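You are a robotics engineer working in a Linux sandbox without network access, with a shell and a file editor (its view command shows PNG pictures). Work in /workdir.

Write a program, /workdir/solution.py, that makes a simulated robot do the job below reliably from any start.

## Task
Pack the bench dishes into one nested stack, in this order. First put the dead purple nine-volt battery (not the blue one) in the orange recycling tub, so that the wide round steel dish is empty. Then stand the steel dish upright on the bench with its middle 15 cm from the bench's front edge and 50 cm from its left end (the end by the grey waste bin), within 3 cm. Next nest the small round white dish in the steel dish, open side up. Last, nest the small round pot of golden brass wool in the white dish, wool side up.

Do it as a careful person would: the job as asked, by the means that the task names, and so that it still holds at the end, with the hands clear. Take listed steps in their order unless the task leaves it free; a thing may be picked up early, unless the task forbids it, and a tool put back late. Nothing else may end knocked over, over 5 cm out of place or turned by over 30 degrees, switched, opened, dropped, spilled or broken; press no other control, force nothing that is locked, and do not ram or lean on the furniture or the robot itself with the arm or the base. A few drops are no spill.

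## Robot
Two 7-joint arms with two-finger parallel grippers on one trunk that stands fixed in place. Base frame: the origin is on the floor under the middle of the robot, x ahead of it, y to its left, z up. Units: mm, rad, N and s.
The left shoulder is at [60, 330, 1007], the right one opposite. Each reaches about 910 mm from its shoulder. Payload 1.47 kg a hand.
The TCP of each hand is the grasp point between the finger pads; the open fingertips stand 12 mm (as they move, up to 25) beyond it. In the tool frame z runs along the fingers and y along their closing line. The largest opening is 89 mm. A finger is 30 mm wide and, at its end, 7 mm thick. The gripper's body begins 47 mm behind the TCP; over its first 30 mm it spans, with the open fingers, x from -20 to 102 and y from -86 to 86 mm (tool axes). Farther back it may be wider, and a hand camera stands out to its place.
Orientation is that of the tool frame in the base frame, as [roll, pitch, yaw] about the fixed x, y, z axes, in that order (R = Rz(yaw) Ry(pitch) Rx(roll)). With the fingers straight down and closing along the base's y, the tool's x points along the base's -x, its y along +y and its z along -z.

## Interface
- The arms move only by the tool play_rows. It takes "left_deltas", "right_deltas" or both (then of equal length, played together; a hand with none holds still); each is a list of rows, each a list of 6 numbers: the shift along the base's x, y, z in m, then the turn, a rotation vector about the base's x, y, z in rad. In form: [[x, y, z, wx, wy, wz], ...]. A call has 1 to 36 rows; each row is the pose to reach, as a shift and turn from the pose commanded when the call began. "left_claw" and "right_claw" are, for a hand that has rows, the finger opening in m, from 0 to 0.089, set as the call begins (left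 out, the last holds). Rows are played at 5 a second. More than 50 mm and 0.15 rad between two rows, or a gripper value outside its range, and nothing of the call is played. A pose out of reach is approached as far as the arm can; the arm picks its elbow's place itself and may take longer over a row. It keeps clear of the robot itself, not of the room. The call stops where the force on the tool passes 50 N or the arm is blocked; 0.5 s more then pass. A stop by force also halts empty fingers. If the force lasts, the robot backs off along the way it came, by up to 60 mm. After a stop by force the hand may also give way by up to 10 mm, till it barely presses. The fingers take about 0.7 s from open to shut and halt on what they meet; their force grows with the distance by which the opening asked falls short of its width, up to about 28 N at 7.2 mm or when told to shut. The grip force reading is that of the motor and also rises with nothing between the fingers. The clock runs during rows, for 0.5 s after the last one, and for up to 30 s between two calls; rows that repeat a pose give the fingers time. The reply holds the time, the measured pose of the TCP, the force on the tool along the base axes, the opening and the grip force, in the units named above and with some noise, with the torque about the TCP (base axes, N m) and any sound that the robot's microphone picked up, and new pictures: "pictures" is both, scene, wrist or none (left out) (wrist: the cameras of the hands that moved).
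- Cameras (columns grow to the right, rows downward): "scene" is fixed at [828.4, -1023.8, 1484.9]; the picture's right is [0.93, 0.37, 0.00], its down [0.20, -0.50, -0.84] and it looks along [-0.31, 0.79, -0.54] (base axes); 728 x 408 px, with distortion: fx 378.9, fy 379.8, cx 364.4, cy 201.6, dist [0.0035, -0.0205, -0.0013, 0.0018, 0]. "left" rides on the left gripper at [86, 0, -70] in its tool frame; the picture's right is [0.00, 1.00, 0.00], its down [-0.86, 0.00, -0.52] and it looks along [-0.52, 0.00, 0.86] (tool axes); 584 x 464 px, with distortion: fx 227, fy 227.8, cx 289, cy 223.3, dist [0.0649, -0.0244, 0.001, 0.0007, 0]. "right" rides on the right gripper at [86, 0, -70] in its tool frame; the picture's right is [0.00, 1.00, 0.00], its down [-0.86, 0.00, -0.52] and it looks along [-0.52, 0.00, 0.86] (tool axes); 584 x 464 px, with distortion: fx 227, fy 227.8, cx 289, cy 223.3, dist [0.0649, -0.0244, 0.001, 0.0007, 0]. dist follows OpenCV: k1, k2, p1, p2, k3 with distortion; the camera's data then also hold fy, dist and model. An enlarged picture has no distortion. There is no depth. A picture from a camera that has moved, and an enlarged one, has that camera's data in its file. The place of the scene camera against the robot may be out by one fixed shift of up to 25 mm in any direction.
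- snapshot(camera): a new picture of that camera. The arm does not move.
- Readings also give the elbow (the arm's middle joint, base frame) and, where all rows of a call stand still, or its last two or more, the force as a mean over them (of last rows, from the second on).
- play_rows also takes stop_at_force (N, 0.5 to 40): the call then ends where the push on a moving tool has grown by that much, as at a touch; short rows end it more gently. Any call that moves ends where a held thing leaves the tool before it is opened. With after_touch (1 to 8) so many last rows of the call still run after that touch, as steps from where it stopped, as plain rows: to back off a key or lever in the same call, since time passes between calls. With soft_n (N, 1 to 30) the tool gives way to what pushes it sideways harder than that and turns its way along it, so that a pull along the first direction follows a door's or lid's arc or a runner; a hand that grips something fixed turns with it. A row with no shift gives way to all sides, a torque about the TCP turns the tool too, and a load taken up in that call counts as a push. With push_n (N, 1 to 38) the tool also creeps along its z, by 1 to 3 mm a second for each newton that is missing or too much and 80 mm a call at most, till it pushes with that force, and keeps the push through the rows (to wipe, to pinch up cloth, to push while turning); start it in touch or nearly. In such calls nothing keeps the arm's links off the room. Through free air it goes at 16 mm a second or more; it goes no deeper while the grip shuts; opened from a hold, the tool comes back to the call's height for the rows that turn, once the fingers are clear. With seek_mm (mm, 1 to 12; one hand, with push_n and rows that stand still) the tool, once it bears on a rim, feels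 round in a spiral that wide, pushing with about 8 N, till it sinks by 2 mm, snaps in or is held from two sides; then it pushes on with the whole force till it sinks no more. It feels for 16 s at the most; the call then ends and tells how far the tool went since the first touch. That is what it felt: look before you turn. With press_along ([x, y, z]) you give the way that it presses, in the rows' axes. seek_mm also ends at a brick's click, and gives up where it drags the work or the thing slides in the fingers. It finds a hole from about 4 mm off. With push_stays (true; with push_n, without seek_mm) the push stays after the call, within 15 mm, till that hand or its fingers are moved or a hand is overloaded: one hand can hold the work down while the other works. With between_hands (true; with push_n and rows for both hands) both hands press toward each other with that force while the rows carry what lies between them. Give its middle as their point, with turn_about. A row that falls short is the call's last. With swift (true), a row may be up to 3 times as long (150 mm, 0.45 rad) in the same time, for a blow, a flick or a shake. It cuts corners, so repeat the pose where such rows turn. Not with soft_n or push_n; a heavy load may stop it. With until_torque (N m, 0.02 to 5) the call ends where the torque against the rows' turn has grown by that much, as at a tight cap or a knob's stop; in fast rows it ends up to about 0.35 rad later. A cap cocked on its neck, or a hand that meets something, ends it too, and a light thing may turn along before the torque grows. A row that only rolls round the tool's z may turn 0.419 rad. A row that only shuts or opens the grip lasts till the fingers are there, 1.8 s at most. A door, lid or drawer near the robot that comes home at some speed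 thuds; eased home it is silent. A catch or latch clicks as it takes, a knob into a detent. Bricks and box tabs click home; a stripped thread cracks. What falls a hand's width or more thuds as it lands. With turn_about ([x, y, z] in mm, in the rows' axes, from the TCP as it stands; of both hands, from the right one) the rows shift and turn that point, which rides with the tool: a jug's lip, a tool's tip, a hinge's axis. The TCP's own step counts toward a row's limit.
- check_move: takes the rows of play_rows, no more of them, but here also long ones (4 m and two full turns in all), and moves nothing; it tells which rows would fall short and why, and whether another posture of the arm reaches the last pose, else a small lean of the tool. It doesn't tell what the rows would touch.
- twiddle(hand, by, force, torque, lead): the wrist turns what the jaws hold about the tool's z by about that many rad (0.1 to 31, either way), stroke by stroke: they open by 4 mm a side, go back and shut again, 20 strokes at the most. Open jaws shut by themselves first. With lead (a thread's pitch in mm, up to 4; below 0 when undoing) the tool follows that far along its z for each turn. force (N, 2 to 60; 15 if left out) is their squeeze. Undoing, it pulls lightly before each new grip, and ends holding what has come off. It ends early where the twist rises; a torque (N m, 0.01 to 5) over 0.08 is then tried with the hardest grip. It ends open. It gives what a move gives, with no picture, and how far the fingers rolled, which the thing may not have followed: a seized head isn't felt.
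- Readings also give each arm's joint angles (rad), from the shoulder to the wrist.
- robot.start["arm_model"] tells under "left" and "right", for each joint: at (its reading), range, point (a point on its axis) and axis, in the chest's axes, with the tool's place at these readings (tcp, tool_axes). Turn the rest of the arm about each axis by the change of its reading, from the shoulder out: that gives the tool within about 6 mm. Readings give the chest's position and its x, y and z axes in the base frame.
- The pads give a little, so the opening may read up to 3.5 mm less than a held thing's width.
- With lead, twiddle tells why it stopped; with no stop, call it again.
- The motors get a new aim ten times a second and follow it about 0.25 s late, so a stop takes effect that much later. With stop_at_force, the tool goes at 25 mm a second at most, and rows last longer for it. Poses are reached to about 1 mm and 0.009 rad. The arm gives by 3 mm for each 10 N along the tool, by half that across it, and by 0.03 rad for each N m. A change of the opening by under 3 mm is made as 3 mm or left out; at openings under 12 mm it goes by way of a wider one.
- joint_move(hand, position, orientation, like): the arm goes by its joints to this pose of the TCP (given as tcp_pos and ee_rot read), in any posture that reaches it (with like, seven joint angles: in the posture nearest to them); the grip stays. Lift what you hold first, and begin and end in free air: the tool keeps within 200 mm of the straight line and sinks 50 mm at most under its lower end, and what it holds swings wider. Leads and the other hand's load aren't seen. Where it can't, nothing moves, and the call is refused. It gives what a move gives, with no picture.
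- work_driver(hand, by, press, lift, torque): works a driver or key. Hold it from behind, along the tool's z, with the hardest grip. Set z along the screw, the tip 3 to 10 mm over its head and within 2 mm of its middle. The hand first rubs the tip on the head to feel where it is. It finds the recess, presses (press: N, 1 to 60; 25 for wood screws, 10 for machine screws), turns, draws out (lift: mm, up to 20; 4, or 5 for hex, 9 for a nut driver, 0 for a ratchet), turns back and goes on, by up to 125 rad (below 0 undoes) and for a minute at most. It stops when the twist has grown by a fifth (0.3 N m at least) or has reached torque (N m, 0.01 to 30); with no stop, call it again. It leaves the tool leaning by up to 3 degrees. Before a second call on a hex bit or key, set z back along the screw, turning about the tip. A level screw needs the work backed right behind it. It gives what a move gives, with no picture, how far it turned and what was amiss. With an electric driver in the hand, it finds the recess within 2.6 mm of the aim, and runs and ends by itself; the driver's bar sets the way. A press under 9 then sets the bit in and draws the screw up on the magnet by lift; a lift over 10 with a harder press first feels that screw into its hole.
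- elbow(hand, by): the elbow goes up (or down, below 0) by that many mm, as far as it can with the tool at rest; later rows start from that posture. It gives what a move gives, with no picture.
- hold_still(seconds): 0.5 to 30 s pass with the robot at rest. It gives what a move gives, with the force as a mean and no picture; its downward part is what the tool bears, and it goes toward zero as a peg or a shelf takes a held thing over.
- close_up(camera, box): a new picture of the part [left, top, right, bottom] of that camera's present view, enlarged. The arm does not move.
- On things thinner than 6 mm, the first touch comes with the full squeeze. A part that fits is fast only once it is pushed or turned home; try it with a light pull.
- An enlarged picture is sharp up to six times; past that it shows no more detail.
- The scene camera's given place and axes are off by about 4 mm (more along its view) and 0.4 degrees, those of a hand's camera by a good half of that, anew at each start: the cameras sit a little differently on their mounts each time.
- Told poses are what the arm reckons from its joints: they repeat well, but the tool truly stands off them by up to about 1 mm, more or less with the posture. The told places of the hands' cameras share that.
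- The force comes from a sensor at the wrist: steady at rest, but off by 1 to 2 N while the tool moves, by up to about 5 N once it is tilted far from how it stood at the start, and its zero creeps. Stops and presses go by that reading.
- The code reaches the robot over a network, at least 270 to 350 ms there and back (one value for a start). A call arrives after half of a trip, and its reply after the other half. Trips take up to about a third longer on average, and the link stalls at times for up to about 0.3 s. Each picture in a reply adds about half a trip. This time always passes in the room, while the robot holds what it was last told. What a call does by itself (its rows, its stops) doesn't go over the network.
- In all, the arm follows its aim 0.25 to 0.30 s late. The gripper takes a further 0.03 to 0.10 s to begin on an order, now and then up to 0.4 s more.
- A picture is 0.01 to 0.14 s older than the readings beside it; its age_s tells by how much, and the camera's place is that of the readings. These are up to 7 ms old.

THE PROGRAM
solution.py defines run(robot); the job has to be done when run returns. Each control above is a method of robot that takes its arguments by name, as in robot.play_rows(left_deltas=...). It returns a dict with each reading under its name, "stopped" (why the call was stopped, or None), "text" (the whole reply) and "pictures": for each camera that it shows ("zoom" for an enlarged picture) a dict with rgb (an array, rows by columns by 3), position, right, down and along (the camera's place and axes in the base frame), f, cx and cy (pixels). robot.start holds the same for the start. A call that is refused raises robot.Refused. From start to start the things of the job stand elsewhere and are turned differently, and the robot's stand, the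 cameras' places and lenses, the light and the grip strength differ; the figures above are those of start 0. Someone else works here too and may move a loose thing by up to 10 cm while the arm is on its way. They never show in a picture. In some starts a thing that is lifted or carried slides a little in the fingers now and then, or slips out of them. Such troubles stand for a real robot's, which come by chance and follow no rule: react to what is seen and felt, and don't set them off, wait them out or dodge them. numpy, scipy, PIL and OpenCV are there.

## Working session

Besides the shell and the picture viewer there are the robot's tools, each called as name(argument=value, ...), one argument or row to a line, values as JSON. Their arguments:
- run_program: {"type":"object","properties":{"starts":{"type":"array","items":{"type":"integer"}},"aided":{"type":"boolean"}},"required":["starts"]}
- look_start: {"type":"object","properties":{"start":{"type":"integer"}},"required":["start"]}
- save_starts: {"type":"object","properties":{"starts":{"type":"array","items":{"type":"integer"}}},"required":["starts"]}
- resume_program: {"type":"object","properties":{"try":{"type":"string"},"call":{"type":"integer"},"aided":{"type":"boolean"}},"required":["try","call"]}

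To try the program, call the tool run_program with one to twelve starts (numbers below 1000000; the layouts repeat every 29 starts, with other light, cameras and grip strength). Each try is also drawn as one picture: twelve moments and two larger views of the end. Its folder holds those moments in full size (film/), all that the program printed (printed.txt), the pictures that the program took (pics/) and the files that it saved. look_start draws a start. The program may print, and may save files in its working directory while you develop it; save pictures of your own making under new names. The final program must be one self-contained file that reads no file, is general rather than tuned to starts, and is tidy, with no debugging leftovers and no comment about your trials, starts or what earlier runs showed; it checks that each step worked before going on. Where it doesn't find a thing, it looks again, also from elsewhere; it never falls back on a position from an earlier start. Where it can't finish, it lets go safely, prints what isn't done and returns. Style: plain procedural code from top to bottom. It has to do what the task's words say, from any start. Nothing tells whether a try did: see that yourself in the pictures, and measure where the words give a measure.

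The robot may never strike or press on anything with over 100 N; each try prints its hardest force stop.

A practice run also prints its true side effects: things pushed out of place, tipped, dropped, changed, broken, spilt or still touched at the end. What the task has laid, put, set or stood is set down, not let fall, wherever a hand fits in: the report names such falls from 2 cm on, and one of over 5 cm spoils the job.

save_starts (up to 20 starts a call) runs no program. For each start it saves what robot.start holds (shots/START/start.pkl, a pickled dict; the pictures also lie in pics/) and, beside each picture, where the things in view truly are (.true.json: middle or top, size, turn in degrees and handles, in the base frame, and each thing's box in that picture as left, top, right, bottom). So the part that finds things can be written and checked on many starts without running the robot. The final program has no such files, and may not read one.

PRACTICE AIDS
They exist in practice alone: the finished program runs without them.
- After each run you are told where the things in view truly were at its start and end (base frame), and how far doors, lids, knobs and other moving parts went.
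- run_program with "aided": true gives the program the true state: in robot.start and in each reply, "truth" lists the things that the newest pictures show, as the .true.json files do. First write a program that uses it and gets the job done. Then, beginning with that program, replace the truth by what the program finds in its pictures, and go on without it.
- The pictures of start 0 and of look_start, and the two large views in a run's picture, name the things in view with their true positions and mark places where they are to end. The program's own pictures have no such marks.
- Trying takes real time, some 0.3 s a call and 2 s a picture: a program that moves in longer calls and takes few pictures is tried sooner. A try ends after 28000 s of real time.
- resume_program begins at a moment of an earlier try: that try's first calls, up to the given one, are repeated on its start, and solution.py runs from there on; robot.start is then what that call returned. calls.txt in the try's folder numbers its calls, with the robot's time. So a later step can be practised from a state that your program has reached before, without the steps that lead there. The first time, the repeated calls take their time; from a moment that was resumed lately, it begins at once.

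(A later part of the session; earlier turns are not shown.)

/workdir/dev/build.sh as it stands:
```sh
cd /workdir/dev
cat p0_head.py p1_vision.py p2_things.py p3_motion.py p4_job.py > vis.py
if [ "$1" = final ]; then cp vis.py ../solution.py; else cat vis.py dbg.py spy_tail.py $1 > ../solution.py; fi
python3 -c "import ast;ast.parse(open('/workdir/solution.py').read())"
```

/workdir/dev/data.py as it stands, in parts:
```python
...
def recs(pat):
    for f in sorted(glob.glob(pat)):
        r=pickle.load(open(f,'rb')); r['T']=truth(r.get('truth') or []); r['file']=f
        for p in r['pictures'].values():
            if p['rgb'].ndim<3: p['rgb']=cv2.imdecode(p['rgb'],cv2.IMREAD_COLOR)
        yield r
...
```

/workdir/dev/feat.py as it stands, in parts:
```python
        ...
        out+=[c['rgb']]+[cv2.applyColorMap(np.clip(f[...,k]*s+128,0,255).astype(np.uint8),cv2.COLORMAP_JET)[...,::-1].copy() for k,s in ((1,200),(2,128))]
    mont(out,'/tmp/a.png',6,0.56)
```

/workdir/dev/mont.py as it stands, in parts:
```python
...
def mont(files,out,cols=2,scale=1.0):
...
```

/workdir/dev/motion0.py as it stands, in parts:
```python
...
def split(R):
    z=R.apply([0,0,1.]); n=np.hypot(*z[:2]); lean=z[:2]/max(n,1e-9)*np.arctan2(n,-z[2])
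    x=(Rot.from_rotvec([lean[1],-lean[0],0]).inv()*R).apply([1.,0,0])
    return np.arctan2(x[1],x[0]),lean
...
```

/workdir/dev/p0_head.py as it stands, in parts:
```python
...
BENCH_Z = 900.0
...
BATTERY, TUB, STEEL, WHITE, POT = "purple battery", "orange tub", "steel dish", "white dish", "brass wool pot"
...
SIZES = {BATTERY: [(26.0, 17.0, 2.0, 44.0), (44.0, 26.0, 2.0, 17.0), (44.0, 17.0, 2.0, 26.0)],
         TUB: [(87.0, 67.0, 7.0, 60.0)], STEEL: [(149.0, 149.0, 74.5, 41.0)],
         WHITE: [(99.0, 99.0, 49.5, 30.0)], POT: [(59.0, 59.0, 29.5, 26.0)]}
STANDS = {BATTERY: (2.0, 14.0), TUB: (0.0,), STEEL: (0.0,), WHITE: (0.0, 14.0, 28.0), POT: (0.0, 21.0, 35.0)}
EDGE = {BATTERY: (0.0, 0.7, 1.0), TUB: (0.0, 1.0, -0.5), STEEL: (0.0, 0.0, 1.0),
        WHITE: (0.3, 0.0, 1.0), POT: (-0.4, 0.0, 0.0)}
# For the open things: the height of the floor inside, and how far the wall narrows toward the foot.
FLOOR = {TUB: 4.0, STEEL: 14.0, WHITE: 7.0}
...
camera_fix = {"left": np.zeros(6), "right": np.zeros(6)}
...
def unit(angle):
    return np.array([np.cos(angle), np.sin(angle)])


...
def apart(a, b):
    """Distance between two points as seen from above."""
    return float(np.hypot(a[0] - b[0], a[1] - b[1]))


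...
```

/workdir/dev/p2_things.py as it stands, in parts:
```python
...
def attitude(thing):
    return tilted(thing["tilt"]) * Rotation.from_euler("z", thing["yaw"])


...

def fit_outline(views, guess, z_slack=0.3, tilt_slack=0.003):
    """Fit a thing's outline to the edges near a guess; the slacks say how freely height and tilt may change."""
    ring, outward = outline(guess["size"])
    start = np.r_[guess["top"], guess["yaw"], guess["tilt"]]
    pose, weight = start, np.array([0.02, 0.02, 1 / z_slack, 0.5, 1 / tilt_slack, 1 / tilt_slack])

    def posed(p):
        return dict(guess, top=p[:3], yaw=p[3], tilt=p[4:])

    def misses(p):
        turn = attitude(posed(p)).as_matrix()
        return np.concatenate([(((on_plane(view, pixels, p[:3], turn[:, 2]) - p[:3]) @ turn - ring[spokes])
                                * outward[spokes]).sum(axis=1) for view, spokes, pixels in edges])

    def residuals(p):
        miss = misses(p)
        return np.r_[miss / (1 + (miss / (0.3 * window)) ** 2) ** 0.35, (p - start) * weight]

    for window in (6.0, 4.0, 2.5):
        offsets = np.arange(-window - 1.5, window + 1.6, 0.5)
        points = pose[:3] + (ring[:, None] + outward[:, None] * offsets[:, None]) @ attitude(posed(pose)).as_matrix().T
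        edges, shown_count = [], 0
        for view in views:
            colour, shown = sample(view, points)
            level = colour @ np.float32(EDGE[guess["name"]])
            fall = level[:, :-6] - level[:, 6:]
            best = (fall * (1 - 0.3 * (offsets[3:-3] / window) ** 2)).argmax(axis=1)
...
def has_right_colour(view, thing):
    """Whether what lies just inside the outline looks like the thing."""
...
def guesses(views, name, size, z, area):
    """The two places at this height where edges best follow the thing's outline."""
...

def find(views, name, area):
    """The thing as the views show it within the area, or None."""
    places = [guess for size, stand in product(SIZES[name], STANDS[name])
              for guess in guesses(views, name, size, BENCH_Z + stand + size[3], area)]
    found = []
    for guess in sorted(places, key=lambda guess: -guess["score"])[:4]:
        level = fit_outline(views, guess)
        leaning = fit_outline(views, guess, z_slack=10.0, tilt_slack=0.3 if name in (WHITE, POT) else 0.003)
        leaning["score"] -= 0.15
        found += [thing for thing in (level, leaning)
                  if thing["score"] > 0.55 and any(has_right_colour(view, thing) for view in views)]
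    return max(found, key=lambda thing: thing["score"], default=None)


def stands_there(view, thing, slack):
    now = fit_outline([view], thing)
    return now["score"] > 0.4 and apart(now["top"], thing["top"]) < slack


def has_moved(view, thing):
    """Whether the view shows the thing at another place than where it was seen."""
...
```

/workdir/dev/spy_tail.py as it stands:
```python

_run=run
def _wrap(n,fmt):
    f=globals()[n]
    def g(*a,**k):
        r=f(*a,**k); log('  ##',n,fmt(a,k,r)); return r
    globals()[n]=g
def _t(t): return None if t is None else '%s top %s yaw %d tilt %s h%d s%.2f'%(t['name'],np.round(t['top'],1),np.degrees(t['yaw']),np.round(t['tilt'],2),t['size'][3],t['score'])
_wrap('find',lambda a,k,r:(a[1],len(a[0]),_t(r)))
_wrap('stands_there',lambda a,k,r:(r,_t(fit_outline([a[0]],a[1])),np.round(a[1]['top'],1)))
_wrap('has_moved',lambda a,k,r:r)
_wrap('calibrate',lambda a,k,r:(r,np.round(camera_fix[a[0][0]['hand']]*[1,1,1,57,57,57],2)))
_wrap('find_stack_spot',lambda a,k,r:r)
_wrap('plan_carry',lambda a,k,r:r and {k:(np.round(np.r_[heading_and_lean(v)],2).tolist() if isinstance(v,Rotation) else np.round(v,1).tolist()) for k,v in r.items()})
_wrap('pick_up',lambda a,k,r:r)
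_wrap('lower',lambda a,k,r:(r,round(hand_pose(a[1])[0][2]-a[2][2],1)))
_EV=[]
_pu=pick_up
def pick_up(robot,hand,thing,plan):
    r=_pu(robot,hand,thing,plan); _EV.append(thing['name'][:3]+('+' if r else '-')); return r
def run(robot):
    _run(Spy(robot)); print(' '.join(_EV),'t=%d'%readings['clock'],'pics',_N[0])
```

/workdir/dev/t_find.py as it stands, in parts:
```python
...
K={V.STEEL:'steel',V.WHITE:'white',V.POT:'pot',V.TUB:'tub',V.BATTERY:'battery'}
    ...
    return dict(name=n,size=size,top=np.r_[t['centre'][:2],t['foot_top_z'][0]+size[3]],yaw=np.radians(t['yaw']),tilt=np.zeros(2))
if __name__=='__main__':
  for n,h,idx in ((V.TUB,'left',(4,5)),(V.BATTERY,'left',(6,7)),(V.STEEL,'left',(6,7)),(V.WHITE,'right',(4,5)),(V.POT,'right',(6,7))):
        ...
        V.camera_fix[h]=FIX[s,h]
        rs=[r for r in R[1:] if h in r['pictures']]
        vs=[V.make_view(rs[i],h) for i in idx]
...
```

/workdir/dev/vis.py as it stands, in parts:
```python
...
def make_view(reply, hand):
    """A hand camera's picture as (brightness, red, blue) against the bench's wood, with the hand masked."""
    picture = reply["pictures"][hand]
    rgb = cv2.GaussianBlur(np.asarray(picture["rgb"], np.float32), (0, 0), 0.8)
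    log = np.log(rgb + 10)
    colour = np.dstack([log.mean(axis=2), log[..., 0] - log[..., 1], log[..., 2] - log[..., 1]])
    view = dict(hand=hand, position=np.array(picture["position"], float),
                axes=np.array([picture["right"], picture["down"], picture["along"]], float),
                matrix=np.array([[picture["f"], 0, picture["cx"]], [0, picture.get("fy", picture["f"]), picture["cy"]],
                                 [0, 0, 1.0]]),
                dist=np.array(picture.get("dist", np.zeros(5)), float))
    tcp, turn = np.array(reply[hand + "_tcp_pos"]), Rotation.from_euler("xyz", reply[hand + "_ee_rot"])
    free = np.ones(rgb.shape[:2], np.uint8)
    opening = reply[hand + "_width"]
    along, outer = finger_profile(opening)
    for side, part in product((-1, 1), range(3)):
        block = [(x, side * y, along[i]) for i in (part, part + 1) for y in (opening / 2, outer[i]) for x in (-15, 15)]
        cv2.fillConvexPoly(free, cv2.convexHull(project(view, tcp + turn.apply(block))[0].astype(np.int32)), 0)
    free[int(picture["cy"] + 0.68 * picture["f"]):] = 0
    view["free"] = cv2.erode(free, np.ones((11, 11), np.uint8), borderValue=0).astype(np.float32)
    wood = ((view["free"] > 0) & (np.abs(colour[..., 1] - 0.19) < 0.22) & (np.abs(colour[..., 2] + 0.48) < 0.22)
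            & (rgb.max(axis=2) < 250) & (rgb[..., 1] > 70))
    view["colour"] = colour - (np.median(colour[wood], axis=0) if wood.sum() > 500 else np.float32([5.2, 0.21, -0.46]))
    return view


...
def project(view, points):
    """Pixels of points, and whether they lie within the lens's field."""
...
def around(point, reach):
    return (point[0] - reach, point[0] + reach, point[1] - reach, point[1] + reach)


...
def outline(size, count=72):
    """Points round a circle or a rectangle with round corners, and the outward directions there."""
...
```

```bash
cd /workdir/dev; python3 - <<'E'
s=open('p2_things.py').read()
s=s.replace('''def fit_outline(views, guess, z_slack=0.3, tilt_slack=0.003):
    """Fit a thing's outline to the edges near a guess; the slacks say how freely height and tilt may change."""
''','''def fit_outline(views, guess, free=False):
    """Fit a thing's outline to the edges near a guess; if free, its height and a round thing's tilt may change too."""
''')
s=s.replace('''    pose, weight = start, np.array([0.02, 0.02, 1 / z_slack, 0.5, 1 / tilt_slack, 1 / tilt_slack])
''','''    stiffness = 3.0 if free and guess["name"] in (WHITE, POT) else 300.0
    pose, weight = start, np.array([0.02, 0.02, 0.1 if free else 3.0, 0.5, stiffness, stiffness])
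''')
s=s.replace("for window in (6.0, 4.0, 2.5):","for window in (12.0, 8.0, 5.0, 3.5, 2.5) if free else (6.0, 4.0, 2.5):")
a=s.index('def find(views'); b=s.index('def stands_there')
s=s[:a]+'''def find(views, name, area):
    """The thing as the views show it within the area, or None. Standing level is tried before leaning."""
    places = [guess for size, stand in product(SIZES[name], STANDS[name])
              for guess in guesses(views, name, size, BENCH_Z + stand + size[3], area)]
    places = sorted(places, key=lambda guess: -guess["score"])[:4]
    tilts = [np.zeros(2)] + ([0.45 * unit(i * np.pi / 3) for i in range(6)] if name in (WHITE, POT) else [])

    def best_of(things):
        things = [thing for thing in things if thing["score"] > LEAST_SCORE[name]
                  and any(has_right_colour(view, thing) for view in views)]
        return max(things, key=lambda thing: thing["score"], default=None)

    level = best_of(fit_outline(views, guess) for guess in places)
    if len(views) < 2 or (level and level["score"] > 0.8):
        return level
    loose = best_of(fit_outline(views, dict(guess, tilt=tilt), free=True) for guess, tilt in product(places, tilts))
    return loose if loose and (level is None or loose["score"] > level["score"] + 0.12) else level


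'''+s[b:]
open('p2_things.py','w').write(s)
s=open('p0_head.py').read()
s=s.replace("WHITE: (0.0, 14.0, 28.0), POT: (0.0, 21.0, 35.0)}","WHITE: (0.0, 14.0), POT: (0.0, 14.0, 21.0)}")
s=s.replace('''# For the open things''','''# How much of its outline has to lie on edges for a thing to count as found.
LEAST_SCORE = {BATTERY: 0.6, TUB: 0.55, STEEL: 0.55, WHITE: 0.68, POT: 0.62}
# For the open things''')
open('p0_head.py','w').write(s)
E
sh build.sh; cat > t_pairs.py <<'E'
from t_find import *
import re
def pairs(run):
    """consecutive stereo pairs in a run, with the truth of the moment"""
    T={}; prev=None
    for r in recs(f'/workdir/runs/{run}/rec_*.pkl'):
        T.update({k:t for k,t in r['T'].items() if 'centre' in t})
        hs=[h for h in ('left','right') if h in r['pictures']]
        if len(hs)!=1: prev=None; continue
        h=hs[0]; p=r['pictures'][h]['position']
        if abs(p[2]-1135)>3: prev=None; continue
        if prev is not None and prev[1]==h and 100<V.apart(p,prev[0]['pictures'][h]['position'])<190:
            V.camera_fix[h]=r['fix'][h]
            yield [prev[0],r],h,[V.make_view(prev[0],h),V.make_view(r,h)],dict(T); prev=None
        else: prev=(r,h)
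if __name__=='__main__':
  names=[n for n in K if K[n] in sys.argv[1].split(',')]
  for run in sys.argv[2:]:
    for rs,h,vs,T in pairs(run):
        mid=(vs[0]['position']+vs[1]['position'])/2
        for n in names:
            t=T[K[n]]; c=np.array(t['centre']); d=V.apart(c,mid)
            if h=='left' and n in (V.WHITE,V.POT) and d>190 and V.apart(mid,T['steel']['centre'])>80: continue
            if h=='right' and n in (V.BATTERY,V.TUB): continue
            t0=time.time(); f=V.find(vs,n,V.around(mid,190)); t0=time.time()-t0
            if f is None:
                if d<110: print(run,rs[1]['file'][-7:-4],K[n],'MISSED d%d'%d,c,t['tilt'])
                continue
            m=f['top']-V.attitude(f).apply(V.UP)*(f['size'][3]/2); e=V.apart(m,c); te=np.degrees(np.hypot(*f['tilt']))
            if e>4 or (t['tilt']>3 and n!=V.BATTERY) or te>3 or f['score']<.75: print(run,rs[1]['file'][-7:-4],K[n],'d%d e%.1f dz%.1f tilt %d/%d s%.2f h%d %.1fs'%(d,e,m[2]-c[2],te,t['tilt'],f['score'],f['size'][3],t0))
E
time python3 t_pairs.py white 010_start20 010_start16 010_start7
```

```text
010_start20 038 white d32 e1.5 dz-0.4 tilt 22/23 s0.90 h30 1.5s
010_start20 040 white MISSED d12 [550. -61. 943.] 23
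010_start20 042 white d12 e1.3 dz-0.1 tilt 23/23 s0.77 h30 1.5s
010_start16 036 white MISSED d39 [562. -46. 947.] 32
010_start16 038 white d3 e0.9 dz0.4 tilt 31/32 s0.94 h30 1.6s
010_start16 040 white MISSED d4 [562. -46. 947.] 32
010_start16 042 white MISSED d3 [562. -46. 947.] 32
010_start16 050 white d7 e1.0 dz0.5 tilt 31/32 s0.90 h30 1.6s
010_start16 052 white MISSED d7 [562. -46. 947.] 32
010_start16 054 white MISSED d7 [562. -46. 947.] 32
010_start7 036 white MISSED d105 [630. -85. 935.] 38
010_start7 038 white d26 e0.6 dz0.3 tilt 37/38 s0.96 h30 1.6s
010_start7 040 white MISSED d98 [630. -85. 935.] 38
010_start7 043 white MISSED d105 [630. -85. 935.] 38
010_start7 045 white d92 e1.3 dz-1.9 tilt 37/38 s0.93 h30 1.6s
010_start7 048 white d109 e1.3 dz0.8 tilt 26/27 s0.95 h30 1.8s
010_start7 051 white d110 e1.6 dz1.3 tilt 26/27 s0.97 h30 1.8s
010_start7 054 white d110 e1.7 dz1.0 tilt 26/27 s0.97 h30 1.7s
010_start7 057 white d109 e1.5 dz1.0 tilt 26/27 s0.88 h30 1.6s
010_start7 059 white d90 e1.2 dz-0.3 tilt 27/27 s1.00 h30 1.5s
010_start7 061 white d9 e1.1 dz-0.6 tilt 26/27 s1.00 h30 1.6s
010_start7 076 white MISSED d83 [647.  22. 930.] 0
010_start7 094 white MISSED d82 [647.  22. 930.] 0
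real	1m2.593s
user	1m1.950s
sys	0m0.226s
```

```bash
cd /workdir/dev; cat > /tmp/t.py <<'E'
import sys; sys.path.insert(0,'/workdir/dev')
from t_pairs import *
ims=[]
def draw(r,h,v,ths,c,half=130,k=2):
    im=r['pictures'][h]['rgb'].copy()
    u=V.project(v,c)[0]; x0,y0=int(u[0]-half*.7),int(u[1]-half*.7)
    M=np.float32([[k,0,-k*x0],[0,k,-k*y0]]); im=cv2.warpAffine(im,M,(int(half*1.4*k),)*2,flags=cv2.INTER_CUBIC)
    for t in ths:
        if t is None: continue
        for p in V.project(v,t['top']+V.attitude(t).apply(V.outline(t['size'],36)[0]))[0]: cv2.circle(im,(int((p[0]-x0)*k),int((p[1]-y0)*k)),1,(0,255,0),-1)
    return im
for run,good,bad in (('010_start20','038',('040',)),('010_start16','038',('036','040','042')),('010_start7','038',('036',)),('010_start7','074',('076',))):
    P={rs[1]['file'][-7:-4]:(rs,h,vs,T) for rs,h,vs,T in pairs(run)}
    if good not in P: good=sorted(k for k in P if k<bad[0])[-2]
    rs,h,vs,T=P[good]; f=V.find(vs,V.WHITE,V.around(T['white']['centre'],100))
    for b in bad:
        rs,h,vs,T=P[b]
        g=V.fit_outline(vs,f,free=True)
        print(run,b,'score at truth %.2f'%g['score'],[round(V.fit_outline([v],g)['score'],2) for v in vs],[V.has_right_colour(v,g) for v in vs],[(np.round(q['top']-f['top']),round(float(q['score']),2)) for st in (0,14,28) for q in V.guesses(vs,V.WHITE,f['size'],930+st,V.around(f['top'],100))])
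        ims+=[draw(r,h,v,[g],f['top']) for r,v in zip(rs,vs)]
mont(ims,'/tmp/a.png',4,1)
E
python3 /tmp/t.py; cp /tmp/t.py t_draw.py
```

```text
010_start20 040 score at truth 0.92 [np.float64(0.83), np.float64(1.0)] [np.True_, np.True_] [(array([  8.,  28., -27.]), 0.4), (array([-14.,  10., -27.]), 0.35), (array([  2.,  16., -13.]), 0.43), (array([ 2., -6.,  1.]), 0.51), (array([-6., 36.,  1.]), 0.4)]
010_start16 036 score at truth 0.88 [np.float64(0.85), np.float64(0.9)] [np.True_, np.True_] [(array([ -6.,   8., -30.]), 0.34), (array([ -6., -36., -30.]), 0.28), (array([ 46.,  -8., -16.]), 0.29), (array([ 26.,  42., -16.]), 0.26), (array([40.,  0., -2.]), 0.4), (array([-4., -2., -2.]), 0.4)]
010_start16 040 score at truth 0.92 [np.float64(0.99), np.float64(0.88)] [np.True_, np.True_] [(array([ -6.,   4., -30.]), 0.32), (array([ 32.,  18., -30.]), 0.3), (array([ 18.,  12., -16.]), 0.33), (array([ 40., -12., -16.]), 0.3), (array([42.,  6., -2.]), 0.45), (array([ 0., -2., -2.]), 0.41)]
010_start16 042 score at truth 0.91 [np.float64(0.88), np.float64(0.99)] [np.True_, np.True_] [(array([ 36.,  14., -30.]), 0.36), (array([  2.,  32., -30.]), 0.35), (array([ 46.,  36., -16.]), 0.38), (array([ 42., -10., -16.]), 0.34), (array([30., 28., -2.]), 0.49), (array([-12., -12.,  -2.]), 0.4)]
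010_start7 036 score at truth 0.92 [np.float64(0.85), np.float64(1.0)] [np.True_, np.True_] [(array([ -2., -10., -16.]), 0.46), (array([ 24.,  98., -16.]), 0.36), (array([36., 94., -2.]), 0.55), (array([-4.,  0., -2.]), 0.52), (array([-4., -2., 12.]), 0.5), (array([26., 98., 12.]), 0.49)]
010_start7 076 score at truth 0.59 [0.0, np.float64(0.92)] [np.True_, np.True_] [(array([  4.,  14., -14.]), 0.36), (array([  4., -18., -14.]), 0.33), (array([ 0.,  4., -0.]), 0.42), (array([  8., -28.,  -0.]), 0.31), (array([-4.,  2., 14.]), 0.64), (array([24., -2., 14.]), 0.26)]
```

View /tmp/a.png

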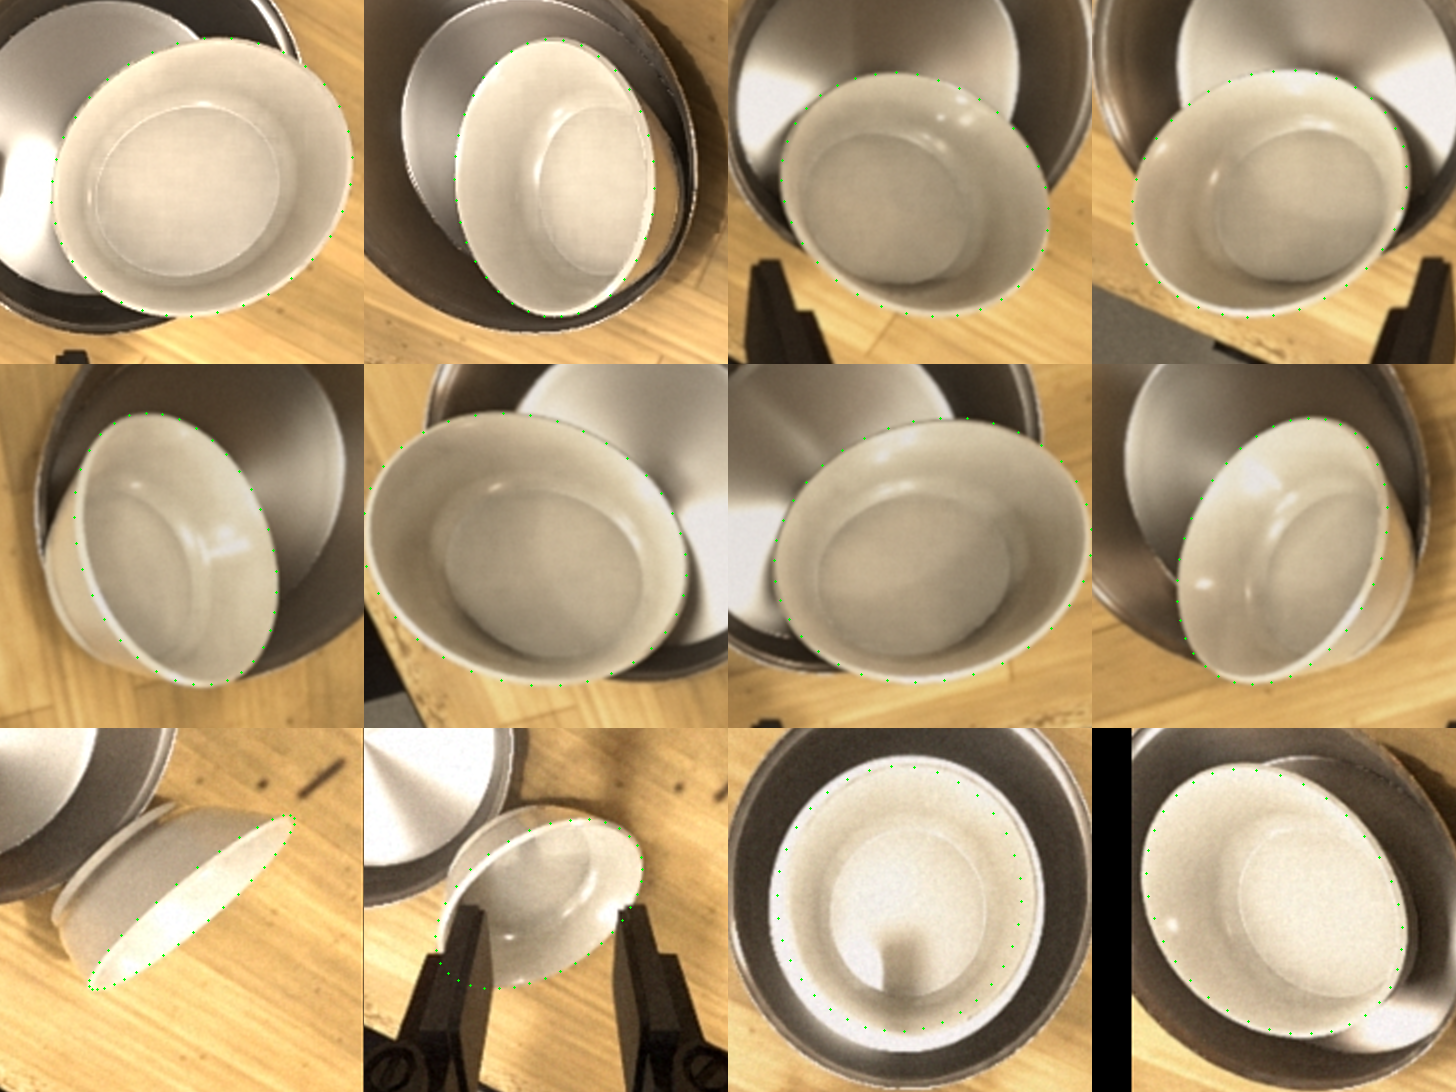

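```bash
cd /workdir/dev; python3 - <<'E'
s=open('p2_things.py').read()
a=s.index('def find(views'); b=s.index('def stands_there')
s=s[:a]+'''def find(views, name, area):
    """The thing as the views show it within the area, or None. Standing level is tried before leaning."""
    def likely(things):
        return sorted((thing for thing in things if any(has_right_colour(view, thing) for view in views)),
                      key=lambda thing: -thing["score"])

    def places_at(stands):
        return likely(guess for size, stand in product(SIZES[name], stands)
                      for guess in guesses(views, name, size, BENCH_Z + stand + size[3], area))[:5]

    places = places_at(STANDS[name])
    found = likely(fit_outline(views, guess) for guess in places)[:1]
    if len(views) > 1 and not (found and found[0]["score"] > 0.8):
        tilts = [np.zeros(2)] + ([0.45 * unit(i * np.pi / 3) for i in range(6)] if name in (WHITE, POT) else [])
        leaning = likely(fit_outline(views, dict(guess, tilt=tilt), free=True)
                         for guess, tilt in product(places + places_at([STANDS[name][-1] + 14.0]), tilts))
        if leaning and leaning[0]["score"] > max(0.75, found[0]["score"] + 0.12 if found else 0.0):
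            found = leaning
    return found[0] if found and found[0]["score"] > LEAST_SCORE[name] else None


'''+s[b:]
open('p2_things.py','w').write(s)
E
sh build.sh; time python3 t_pairs.py white 010_start20 010_start16 010_start7 | cut -c5-; time python3 t_pairs.py tub,battery,steel,pot 010_start20 010_start16 010_start7 | cut -c5-;  time python3 t_pairs.py tub,battery,steel,pot,white 009_start{1,7,14,16,24} | cut -c5-
```

```text
start20 038 white d32 e1.5 dz-0.4 tilt 22/23 s0.90 h30 2.2s
start20 040 white d12 e1.4 dz0.1 tilt 22/23 s0.92 h30 2.2s
start20 042 white d12 e1.2 dz-0.1 tilt 23/23 s0.78 h30 2.1s
start16 036 white d39 e0.9 dz0.9 tilt 31/32 s0.88 h30 2.2s
start16 038 white d3 e0.9 dz0.4 tilt 31/32 s0.94 h30 2.1s
start16 040 white d4 e1.2 dz1.2 tilt 31/32 s0.93 h30 1.8s
start16 042 white d3 e1.0 dz1.5 tilt 31/32 s0.92 h30 2.2s
start16 050 white d7 e1.0 dz0.5 tilt 31/32 s0.90 h30 2.2s
start16 052 white d7 e1.0 dz1.4 tilt 31/32 s0.79 h30 1.8s
start16 054 white MISSED d7 [562. -46. 947.] 32
start7 036 white MISSED d105 [630. -85. 935.] 38
start7 038 white d26 e0.6 dz0.3 tilt 37/38 s0.96 h30 2.3s
start7 040 white MISSED d98 [630. -85. 935.] 38
start7 043 white MISSED d105 [630. -85. 935.] 38
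start7 045 white d92 e1.3 dz-1.9 tilt 37/38 s0.93 h30 2.4s
start7 048 white d109 e1.3 dz0.8 tilt 26/27 s0.95 h30 2.5s
start7 051 white d110 e1.6 dz1.3 tilt 26/27 s0.97 h30 2.4s
start7 054 white d110 e1.7 dz1.0 tilt 26/27 s0.97 h30 2.4s
start7 057 white d109 e1.5 dz1.0 tilt 26/27 s0.88 h30 2.3s
start7 059 white d90 e1.2 dz-0.3 tilt 27/27 s1.00 h30 2.2s
start7 061 white d9 e1.1 dz-0.6 tilt 26/27 s1.00 h30 2.2s
start7 076 white MISSED d83 [647.  22. 930.] 0
start7 094 white MISSED d82 [647.  22. 930.] 0
start20 013 battery d175 e4.6 dz-23.0 tilt 0/0 s0.67 h26 1.2s
start20 024 battery d0 e1.8 dz-1.8 tilt 0/90 s0.70 h26 1.0s
start20 026 battery d187 e17.4 dz7.0 tilt 0/90 s0.82 h44 0.5s
start20 038 steel d1 e0.8 dz-0.3 tilt 0/0 s0.73 h41 0.2s
start20 042 steel d42 e0.9 dz-0.0 tilt 0/0 s0.72 h41 0.2s
start16 024 battery d193 e4.8 dz9.4 tilt 0/90 s1.00 h17 0.6s
start16 036 steel d2 e1.2 dz-0.1 tilt 0/0 s0.65 h41 0.3s
start16 038 steel d41 e0.8 dz-0.1 tilt 0/0 s0.59 h41 0.2s
start16 040 steel d41 e1.3 dz-0.3 tilt 0/0 s0.68 h41 0.2s
start16 042 steel d41 e1.5 dz-0.0 tilt 0/0 s0.73 h41 0.2s
start16 050 steel d33 e0.7 dz-0.2 tilt 0/0 s0.61 h41 0.2s
start16 052 steel d47 e0.9 dz-0.4 tilt 0/0 s0.71 h41 0.2s
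start16 054 steel d47 e0.7 dz-0.4 tilt 0/0 s0.72 h41 0.2s
start7 022 battery d0 e2.3 dz-2.3 tilt 0/90 s0.66 h17 1.2s
start7 043 steel d2 e1.4 dz-0.3 tilt 0/0 s0.74 h41 0.2s
start7 076 pot MISSED d76 [ 674. -135.  913.] 180
start7 078 pot MISSED d75 [ 674. -135.  913.] 180
start7 080 steel d93 e0.8 dz-0.6 tilt 0/0 s0.71 h41 0.2s
start7 080 pot MISSED d65 [ 674. -135.  913.] 180
start7 094 pot MISSED d76 [ 674. -135.  913.] 180
start7 096 pot MISSED d78 [ 674. -135.  913.] 180
start1 011 battery d198 e4.5 dz-1.9 tilt 0/0 s0.63 h44 0.9s
start1 016 battery d199 e7.3 dz5.6 tilt 0/0 s0.96 h44 1.2s
start1 024 battery d199 e6.7 dz8.1 tilt 0/0 s1.00 h44 0.5s
start7 034 steel d3 e1.8 dz-0.3 tilt 0/0 s0.72 h41 0.2s
start7 041 steel d2 e1.8 dz-0.4 tilt 0/0 s0.73 h41 0.2s
start16 019 tub d193 e13.9 dz0.2 tilt 0/0 s0.67 h60 0.6s
start16 019 battery d194 e5.7 dz8.1 tilt 0/0 s1.00 h44 0.4s
start24 011 battery d192 e24.1 dz14.7 tilt 0/0 s0.86 h44 1.0s
start24 019 battery d191 e7.0 dz8.1 tilt 0/0 s1.00 h44 0.5s
real	1m21.711s
user	1m21.490s
sys	0m0.235s

real	0m34.242s
user	0m34.259s
sys	0m0.144s

real	1m11.290s
user	1m11.295s
sys	0m0.122s
```

```bash
cd /workdir/dev; ls; cat build.sh; wc -l p*.py; cat p0_head.py p1_vision.py
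```

```text
base.py
build.sh
col.py
collect.py
data.py
dbg.py
feat.py
fix007.pkl
fix008.pkl
mont.py
motion0.py
p0_head.py
p1_vision.py
p2_things.py
p3_motion.py
p4_job.py
prof.py
spy_tail.py
stage1.py
t_cal.py
t_chk.py
t_draw.py
t_find.py
t_fp.py
t_pairs.py
t_size.py
vis.py
cd /workdir/dev
cat p0_head.py p1_vision.py p2_things.py p3_motion.py p4_job.py > vis.py
if [ "$1" = final ]; then cp vis.py ../solution.py; else cat vis.py dbg.py spy_tail.py $1 > ../solution.py; fi
python3 -c "import ast;ast.parse(open('/workdir/solution.py').read())"
   73 p0_head.py
  177 p1_vision.py
  140 p2_things.py
   90 p3_motion.py
  301 p4_job.py
   16 prof.py
  797 total
"""Pack the bench dishes into one nested stack.

The left hand puts the purple battery in the orange tub and stands the steel dish on its
measured spot; the right hand nests the white dish in it and the brass-wool pot in that.
Everything is found with the hand cameras. Lengths are in mm and angles in rad, in the base frame.
"""
from itertools import product

import cv2
import numpy as np
from scipy.optimize import least_squares
from scipy.spatial.transform import Rotation

BENCH_Z = 900.0
FROM_FRONT, FROM_LEFT = 150.0, 500.0
WORK_AREA = (330.0, 900.0, -800.0, 620.0)

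BATTERY, TUB, STEEL, WHITE, POT = "purple battery", "orange tub", "steel dish", "white dish", "brass wool pot"
# For each thing: its size in each way that it can lie (length, width and corner radius of its top
# outline, and its height), the heights over the bench at which it can stand, and the mix of
# (brightness, red, blue) that falls off outward at that outline.
SIZES = {BATTERY: [(26.0, 17.0, 2.0, 44.0), (44.0, 26.0, 2.0, 17.0), (44.0, 17.0, 2.0, 26.0)],
         TUB: [(87.0, 67.0, 7.0, 60.0)], STEEL: [(149.0, 149.0, 74.5, 41.0)],
         WHITE: [(99.0, 99.0, 49.5, 30.0)], POT: [(59.0, 59.0, 29.5, 26.0)]}
STANDS = {BATTERY: (2.0, 14.0), TUB: (0.0,), STEEL: (0.0,), WHITE: (0.0, 14.0), POT: (0.0, 14.0, 21.0)}
EDGE = {BATTERY: (0.0, 0.7, 1.0), TUB: (0.0, 1.0, -0.5), STEEL: (0.0, 0.0, 1.0),
        WHITE: (0.3, 0.0, 1.0), POT: (-0.4, 0.0, 0.0)}
# How much of its outline has to lie on edges for a thing to count as found.
LEAST_SCORE = {BATTERY: 0.6, TUB: 0.55, STEEL: 0.55, WHITE: 0.68, POT: 0.62}
# For the open things: the height of the floor inside, and how far the wall narrows toward the foot.
FLOOR = {TUB: 4.0, STEEL: 14.0, WHITE: 7.0}
TAPER = {TUB: 3.0, STEEL: 12.0, WHITE: 14.0}
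# A dish is held by its wall: how far inside the rim, how deep, how far the fingers lean in, how far
# the dish sags once it hangs, the wall's thickness and the opening that lets it go.
WALL_GRIP = {STEEL: (3.0, 20.0, 0.3, 0.11, 5.0, 24.0), WHITE: (1.8, 14.0, 0.4, 0.0, 7.0, 15.0)}

# The steps in their order: what is moved, what it goes into, and by which hand.
STEPS = [(BATTERY, TUB, "left"), (STEEL, None, "left"), (WHITE, STEEL, "right"), (POT, WHITE, "right")]
MOST_TRIES = 8

SHOULDER = {"left": np.array([60.0, 330.0, 1007.0]), "right": np.array([60.0, -330.0, 1007.0])}
HOME = {"left": np.array([610.0, 280.0]), "right": np.array([610.0, -330.0])}
UP = np.array([0.0, 0.0, 1.0])

readings = {}
camera_fix = {"left": np.zeros(6), "right": np.zeros(6)}
seen = {}


def unit(angle):
    return np.array([np.cos(angle), np.sin(angle)])


def wrap(angle):
    return (angle + np.pi) % (2 * np.pi) - np.pi


def apart(a, b):
    """Distance between two points as seen from above."""
    return float(np.hypot(a[0] - b[0], a[1] - b[1]))


def finger_profile(opening):
    """Places along the tool's z, from the gripper's body to the fingertip, and a finger's outer side at each."""
    half = opening / 2
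    tip = 55.0 * np.sqrt(1 - ((half - 9.0) / 55.0) ** 2) - 30.0
    return np.array([-52.0, tip - 45, tip - 30, tip]), np.array([60 + 0.6 * half, half + 20, half + 12, half + 7])


def tip_length(opening):
    return finger_profile(opening)[0][-1]


# ---------------------------------------------------------------- pictures

def make_view(reply, hand):
    """A hand camera's picture as (brightness, red, blue) against the bench's wood, with the hand masked."""
    picture = reply["pictures"][hand]
    rgb = cv2.GaussianBlur(np.asarray(picture["rgb"], np.float32), (0, 0), 0.8)
    log = np.log(rgb + 10)
    colour = np.dstack([log.mean(axis=2), log[..., 0] - log[..., 1], log[..., 2] - log[..., 1]])
    view = dict(hand=hand, position=np.array(picture["position"], float),
                axes=np.array([picture["right"], picture["down"], picture["along"]], float),
                matrix=np.array([[picture["f"], 0, picture["cx"]], [0, picture.get("fy", picture["f"]), picture["cy"]],
                                 [0, 0, 1.0]]),
                dist=np.array(picture.get("dist", np.zeros(5)), float))
    tcp, turn = np.array(reply[hand + "_tcp_pos"]), Rotation.from_euler("xyz", reply[hand + "_ee_rot"])
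    free = np.ones(rgb.shape[:2], np.uint8)
    opening = reply[hand + "_width"]
    along, outer = finger_profile(opening)
    for side, part in product((-1, 1), range(3)):
        block = [(x, side * y, along[i]) for i in (part, part + 1) for y in (opening / 2, outer[i]) for x in (-15, 15)]
        cv2.fillConvexPoly(free, cv2.convexHull(project(view, tcp + turn.apply(block))[0].astype(np.int32)), 0)
    free[int(picture["cy"] + 0.68 * picture["f"]):] = 0
    view["free"] = cv2.erode(free, np.ones((11, 11), np.uint8), borderValue=0).astype(np.float32)
    wood = ((view["free"] > 0) & (np.abs(colour[..., 1] - 0.19) < 0.22) & (np.abs(colour[..., 2] + 0.48) < 0.22)
            & (rgb.max(axis=2) < 250) & (rgb[..., 1] > 70))
    view["colour"] = colour - (np.median(colour[wood], axis=0) if wood.sum() > 500 else np.float32([5.2, 0.21, -0.46]))
    return view


def camera_pose(view, fix=None):
    fix = camera_fix[view["hand"]] if fix is None else fix
    return view["position"] + fix[:3] @ view["axes"], Rotation.from_rotvec(fix[3:]).as_matrix() @ view["axes"]


def project(view, points):
    """Pixels of points, and whether they lie within the lens's field."""
    position, axes = camera_pose(view)
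    local = (points - position) @ axes.T
    depth = np.maximum(local[..., 2], 1e-3)
    x, y = local[..., 0] / depth, local[..., 1] / depth
    r2 = x * x + y * y
    in_field, r2 = r2 < 2.8, np.minimum(r2, 2.8)
    x, y = np.clip(x, -3, 3), np.clip(y, -3, 3)
    k1, k2, p1, p2, k3 = view["dist"]
    gain = 1 + r2 * (k1 + r2 * (k2 + r2 * k3))
    u = x * gain + 2 * p1 * x * y + p2 * (r2 + 2 * x * x)
    v = y * gain + 2 * p2 * x * y + p1 * (r2 + 2 * y * y)
    matrix = view["matrix"]
    return np.stack([u * matrix[0, 0] + matrix[0, 2], v * matrix[1, 1] + matrix[1, 2]], axis=-1), in_field


def on_plane(view, pixels, origin, normal=UP, fix=None):
    """Where the pixels' rays meet a plane."""
    position, axes = camera_pose(view, fix)
    flat = cv2.undistortPoints(np.asarray(pixels, float).reshape(-1, 1, 2), view["matrix"], view["dist"])[:, 0]
    rays = np.c_[flat, np.ones(len(flat))] @ axes
    return position + rays * (((origin - position) @ normal) / (rays @ normal))[:, None]


def sample(view, points):
    """Colours at a 2-D array of points, and which of them the picture shows."""
    pixels, in_field = project(view, points)
    pixels = pixels.astype(np.float32)
    colour = cv2.remap(view["colour"], pixels, None, cv2.INTER_LINEAR, borderMode=cv2.BORDER_REPLICATE)
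    return colour, in_field & (cv2.remap(view["free"], pixels, None, cv2.INTER_LINEAR) > 0.99)


def grid(area, z, step):
    """A level grid of points; x grows with the row and y with the column."""
    x, y = np.meshgrid(np.arange(area[0], area[1], step), np.arange(area[2], area[3], step), indexing="ij")
    return np.dstack([x, y, np.full(x.shape, z)])


def around(point, reach):
    return (point[0] - reach, point[0] + reach, point[1] - reach, point[1] + reach)


def is_wood(colour):
    return (colour[..., 0] > -0.9) & (colour[..., 1] < 0.15) & (np.abs(colour[..., 2]) < 0.17)


def shrink(mask, size):
    return cv2.erode(mask.astype(np.uint8), np.ones((size, size), np.uint8), borderValue=0) > 0


# ---------------------------------------------------------------- the camera's mount and the bench

def match_grain(first, second):
    """Pixels of the same marks on the bench's wood in two views."""
    points = grid(around(first["position"], 260), BENCH_Z, 1.0)
    grain, usable = [], []
    for view in (first, second):
        colour, shown = sample(view, points)
        grain.append(cv2.GaussianBlur(colour[..., 0], (0, 0), 1.0) - cv2.GaussianBlur(colour[..., 0], (0, 0), 4.0))
        usable.append(shrink(shown, 45) & shrink(is_wood(cv2.blur(colour, (3, 3))), 25))
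    marks = cv2.goodFeaturesToTrack(grain[0], 250, 0.002, 10, mask=(usable[0] & usable[1]).astype(np.uint8), blockSize=9)
    pairs = []
    for col, row in (np.zeros((0, 2), int) if marks is None else marks[:, 0].astype(int)):
        if min(row, col) < 30 or max(row, col) > len(points) - 31:
            continue
        score = cv2.matchTemplate(grain[1][row - 28:row + 29, col - 28:col + 29],
                                  grain[0][row - 12:row + 13, col - 12:col + 13], cv2.TM_CCOEFF_NORMED)
        i, j = np.unravel_index(score.argmax(), score.shape)
        if score[i, j] > 0.6 and 0 < min(i, j) and max(i, j) < 32:
            a, b = score[i - 1:i + 2, j], score[i, j - 1:j + 2]
            shift = [i - 16 + (a[0] - a[2]) / (2 * (a[0] - 2 * a[1] + a[2]) - 1e-9),
                     j - 16 + (b[0] - b[2]) / (2 * (b[0] - 2 * b[1] + b[2]) - 1e-9), 0]
            pairs.append((points[row, col], points[row, col] + shift))
    pairs = np.array(pairs).reshape(-1, 2, 3)
    return project(first, pairs[:, 0])[0], project(second, pairs[:, 1])[0]


def calibrate(views):
    """Correct the camera's place on its hand so that the bench's grain agrees between the views."""
    matches = [(a, b, *match_grain(a, b)) for i, a in enumerate(views) for b in views[i + 1:]]
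    matches = [match for match in matches if len(match[2]) >= 5]
    if len(matches) < 2:
        return False
    scale = np.array([2.5, 2.5, 2.5, 0.004, 0.004, 0.004])

    def gaps(guess):
        return np.concatenate([(on_plane(a, pa, BENCH_Z * UP, fix=guess * scale)
                                - on_plane(b, pb, BENCH_Z * UP, fix=guess * scale))[:, :2] for a, b, pa, pb in matches])

    def residuals(guess, width):
        gap = gaps(guess).ravel()
        return np.r_[gap / np.sqrt(1 + (gap / width) ** 2), 0.8 * guess]

    guess = np.zeros(6)
    for width in (6.0, 2.5, 1.0):
        guess = least_squares(residuals, guess, args=(width,)).x
    agree = np.linalg.norm(gaps(guess), axis=1) < 1.5
    if agree.sum() < 20 or agree.mean() < 0.4:
        return False
    camera_fix[views[0]["hand"]] = guess * scale
    return True


def find_stack_spot(views):
    """The steel dish's spot, measured from the bench's front edge and left end, or None."""
    points = grid((250.0, 850.0, -300.0, 750.0), BENCH_Z, 1.5)
    front, end = [], []
    for view in views:
        colour, shown = sample(view, points)
        wood = (shown & is_wood(colour)).astype(np.uint8)
        _, labels, stats, _ = cv2.connectedComponentsWithStats(cv2.morphologyEx(wood, cv2.MORPH_OPEN, np.ones((3, 3))))
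        if len(stats) < 2:
            continue
        top = labels == 1 + stats[1:, cv2.CC_STAT_AREA].argmax()
        beyond = shown & ~top & (colour[..., 1] < 0.15)
        for col in np.flatnonzero(top.any(axis=0)):
            row = top[:, col].argmax()
            if row >= 8 and beyond[row - 8:row, col].all():
                front.append(points[row, col, :2])
        for row in np.flatnonzero(top.any(axis=1)):
            col = top.shape[1] - 1 - top[row, ::-1].argmax()
            if col + 9 <= top.shape[1] and beyond[row, col + 1:col + 9].all():
                end.append(points[row, col, :2])
    if len(front) < 60 or len(end) < 40:
        return None

    def best_line(edge, normal):
        """The offset along the normal at which most edge points line up, and how many do."""
        offsets = np.sort(np.array(edge) @ normal)
        counts = np.searchsorted(offsets, offsets + 4.0) - np.arange(len(offsets))
        first = counts.argmax()
        return offsets[first:first + counts[first]].mean(), counts[first]

    turns = np.radians(np.arange(-15, 15.01, 0.1))
    support = [best_line(front, unit(t))[1] + best_line(end, unit(t + np.pi / 2))[1] for t in turns]
    turn = turns[np.array(support) >= 0.98 * max(support)].mean()
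    inward, leftward = unit(turn), unit(turn + np.pi / 2)
    (front_at, front_count), (end_at, end_count) = best_line(front, inward), best_line(end, leftward)
    if front_count < max(60, 0.4 * len(front)) or end_count < max(40, 0.4 * len(end)):
        return None
    return (front_at + FROM_FRONT) * inward + (end_at - FROM_LEFT) * leftward
```

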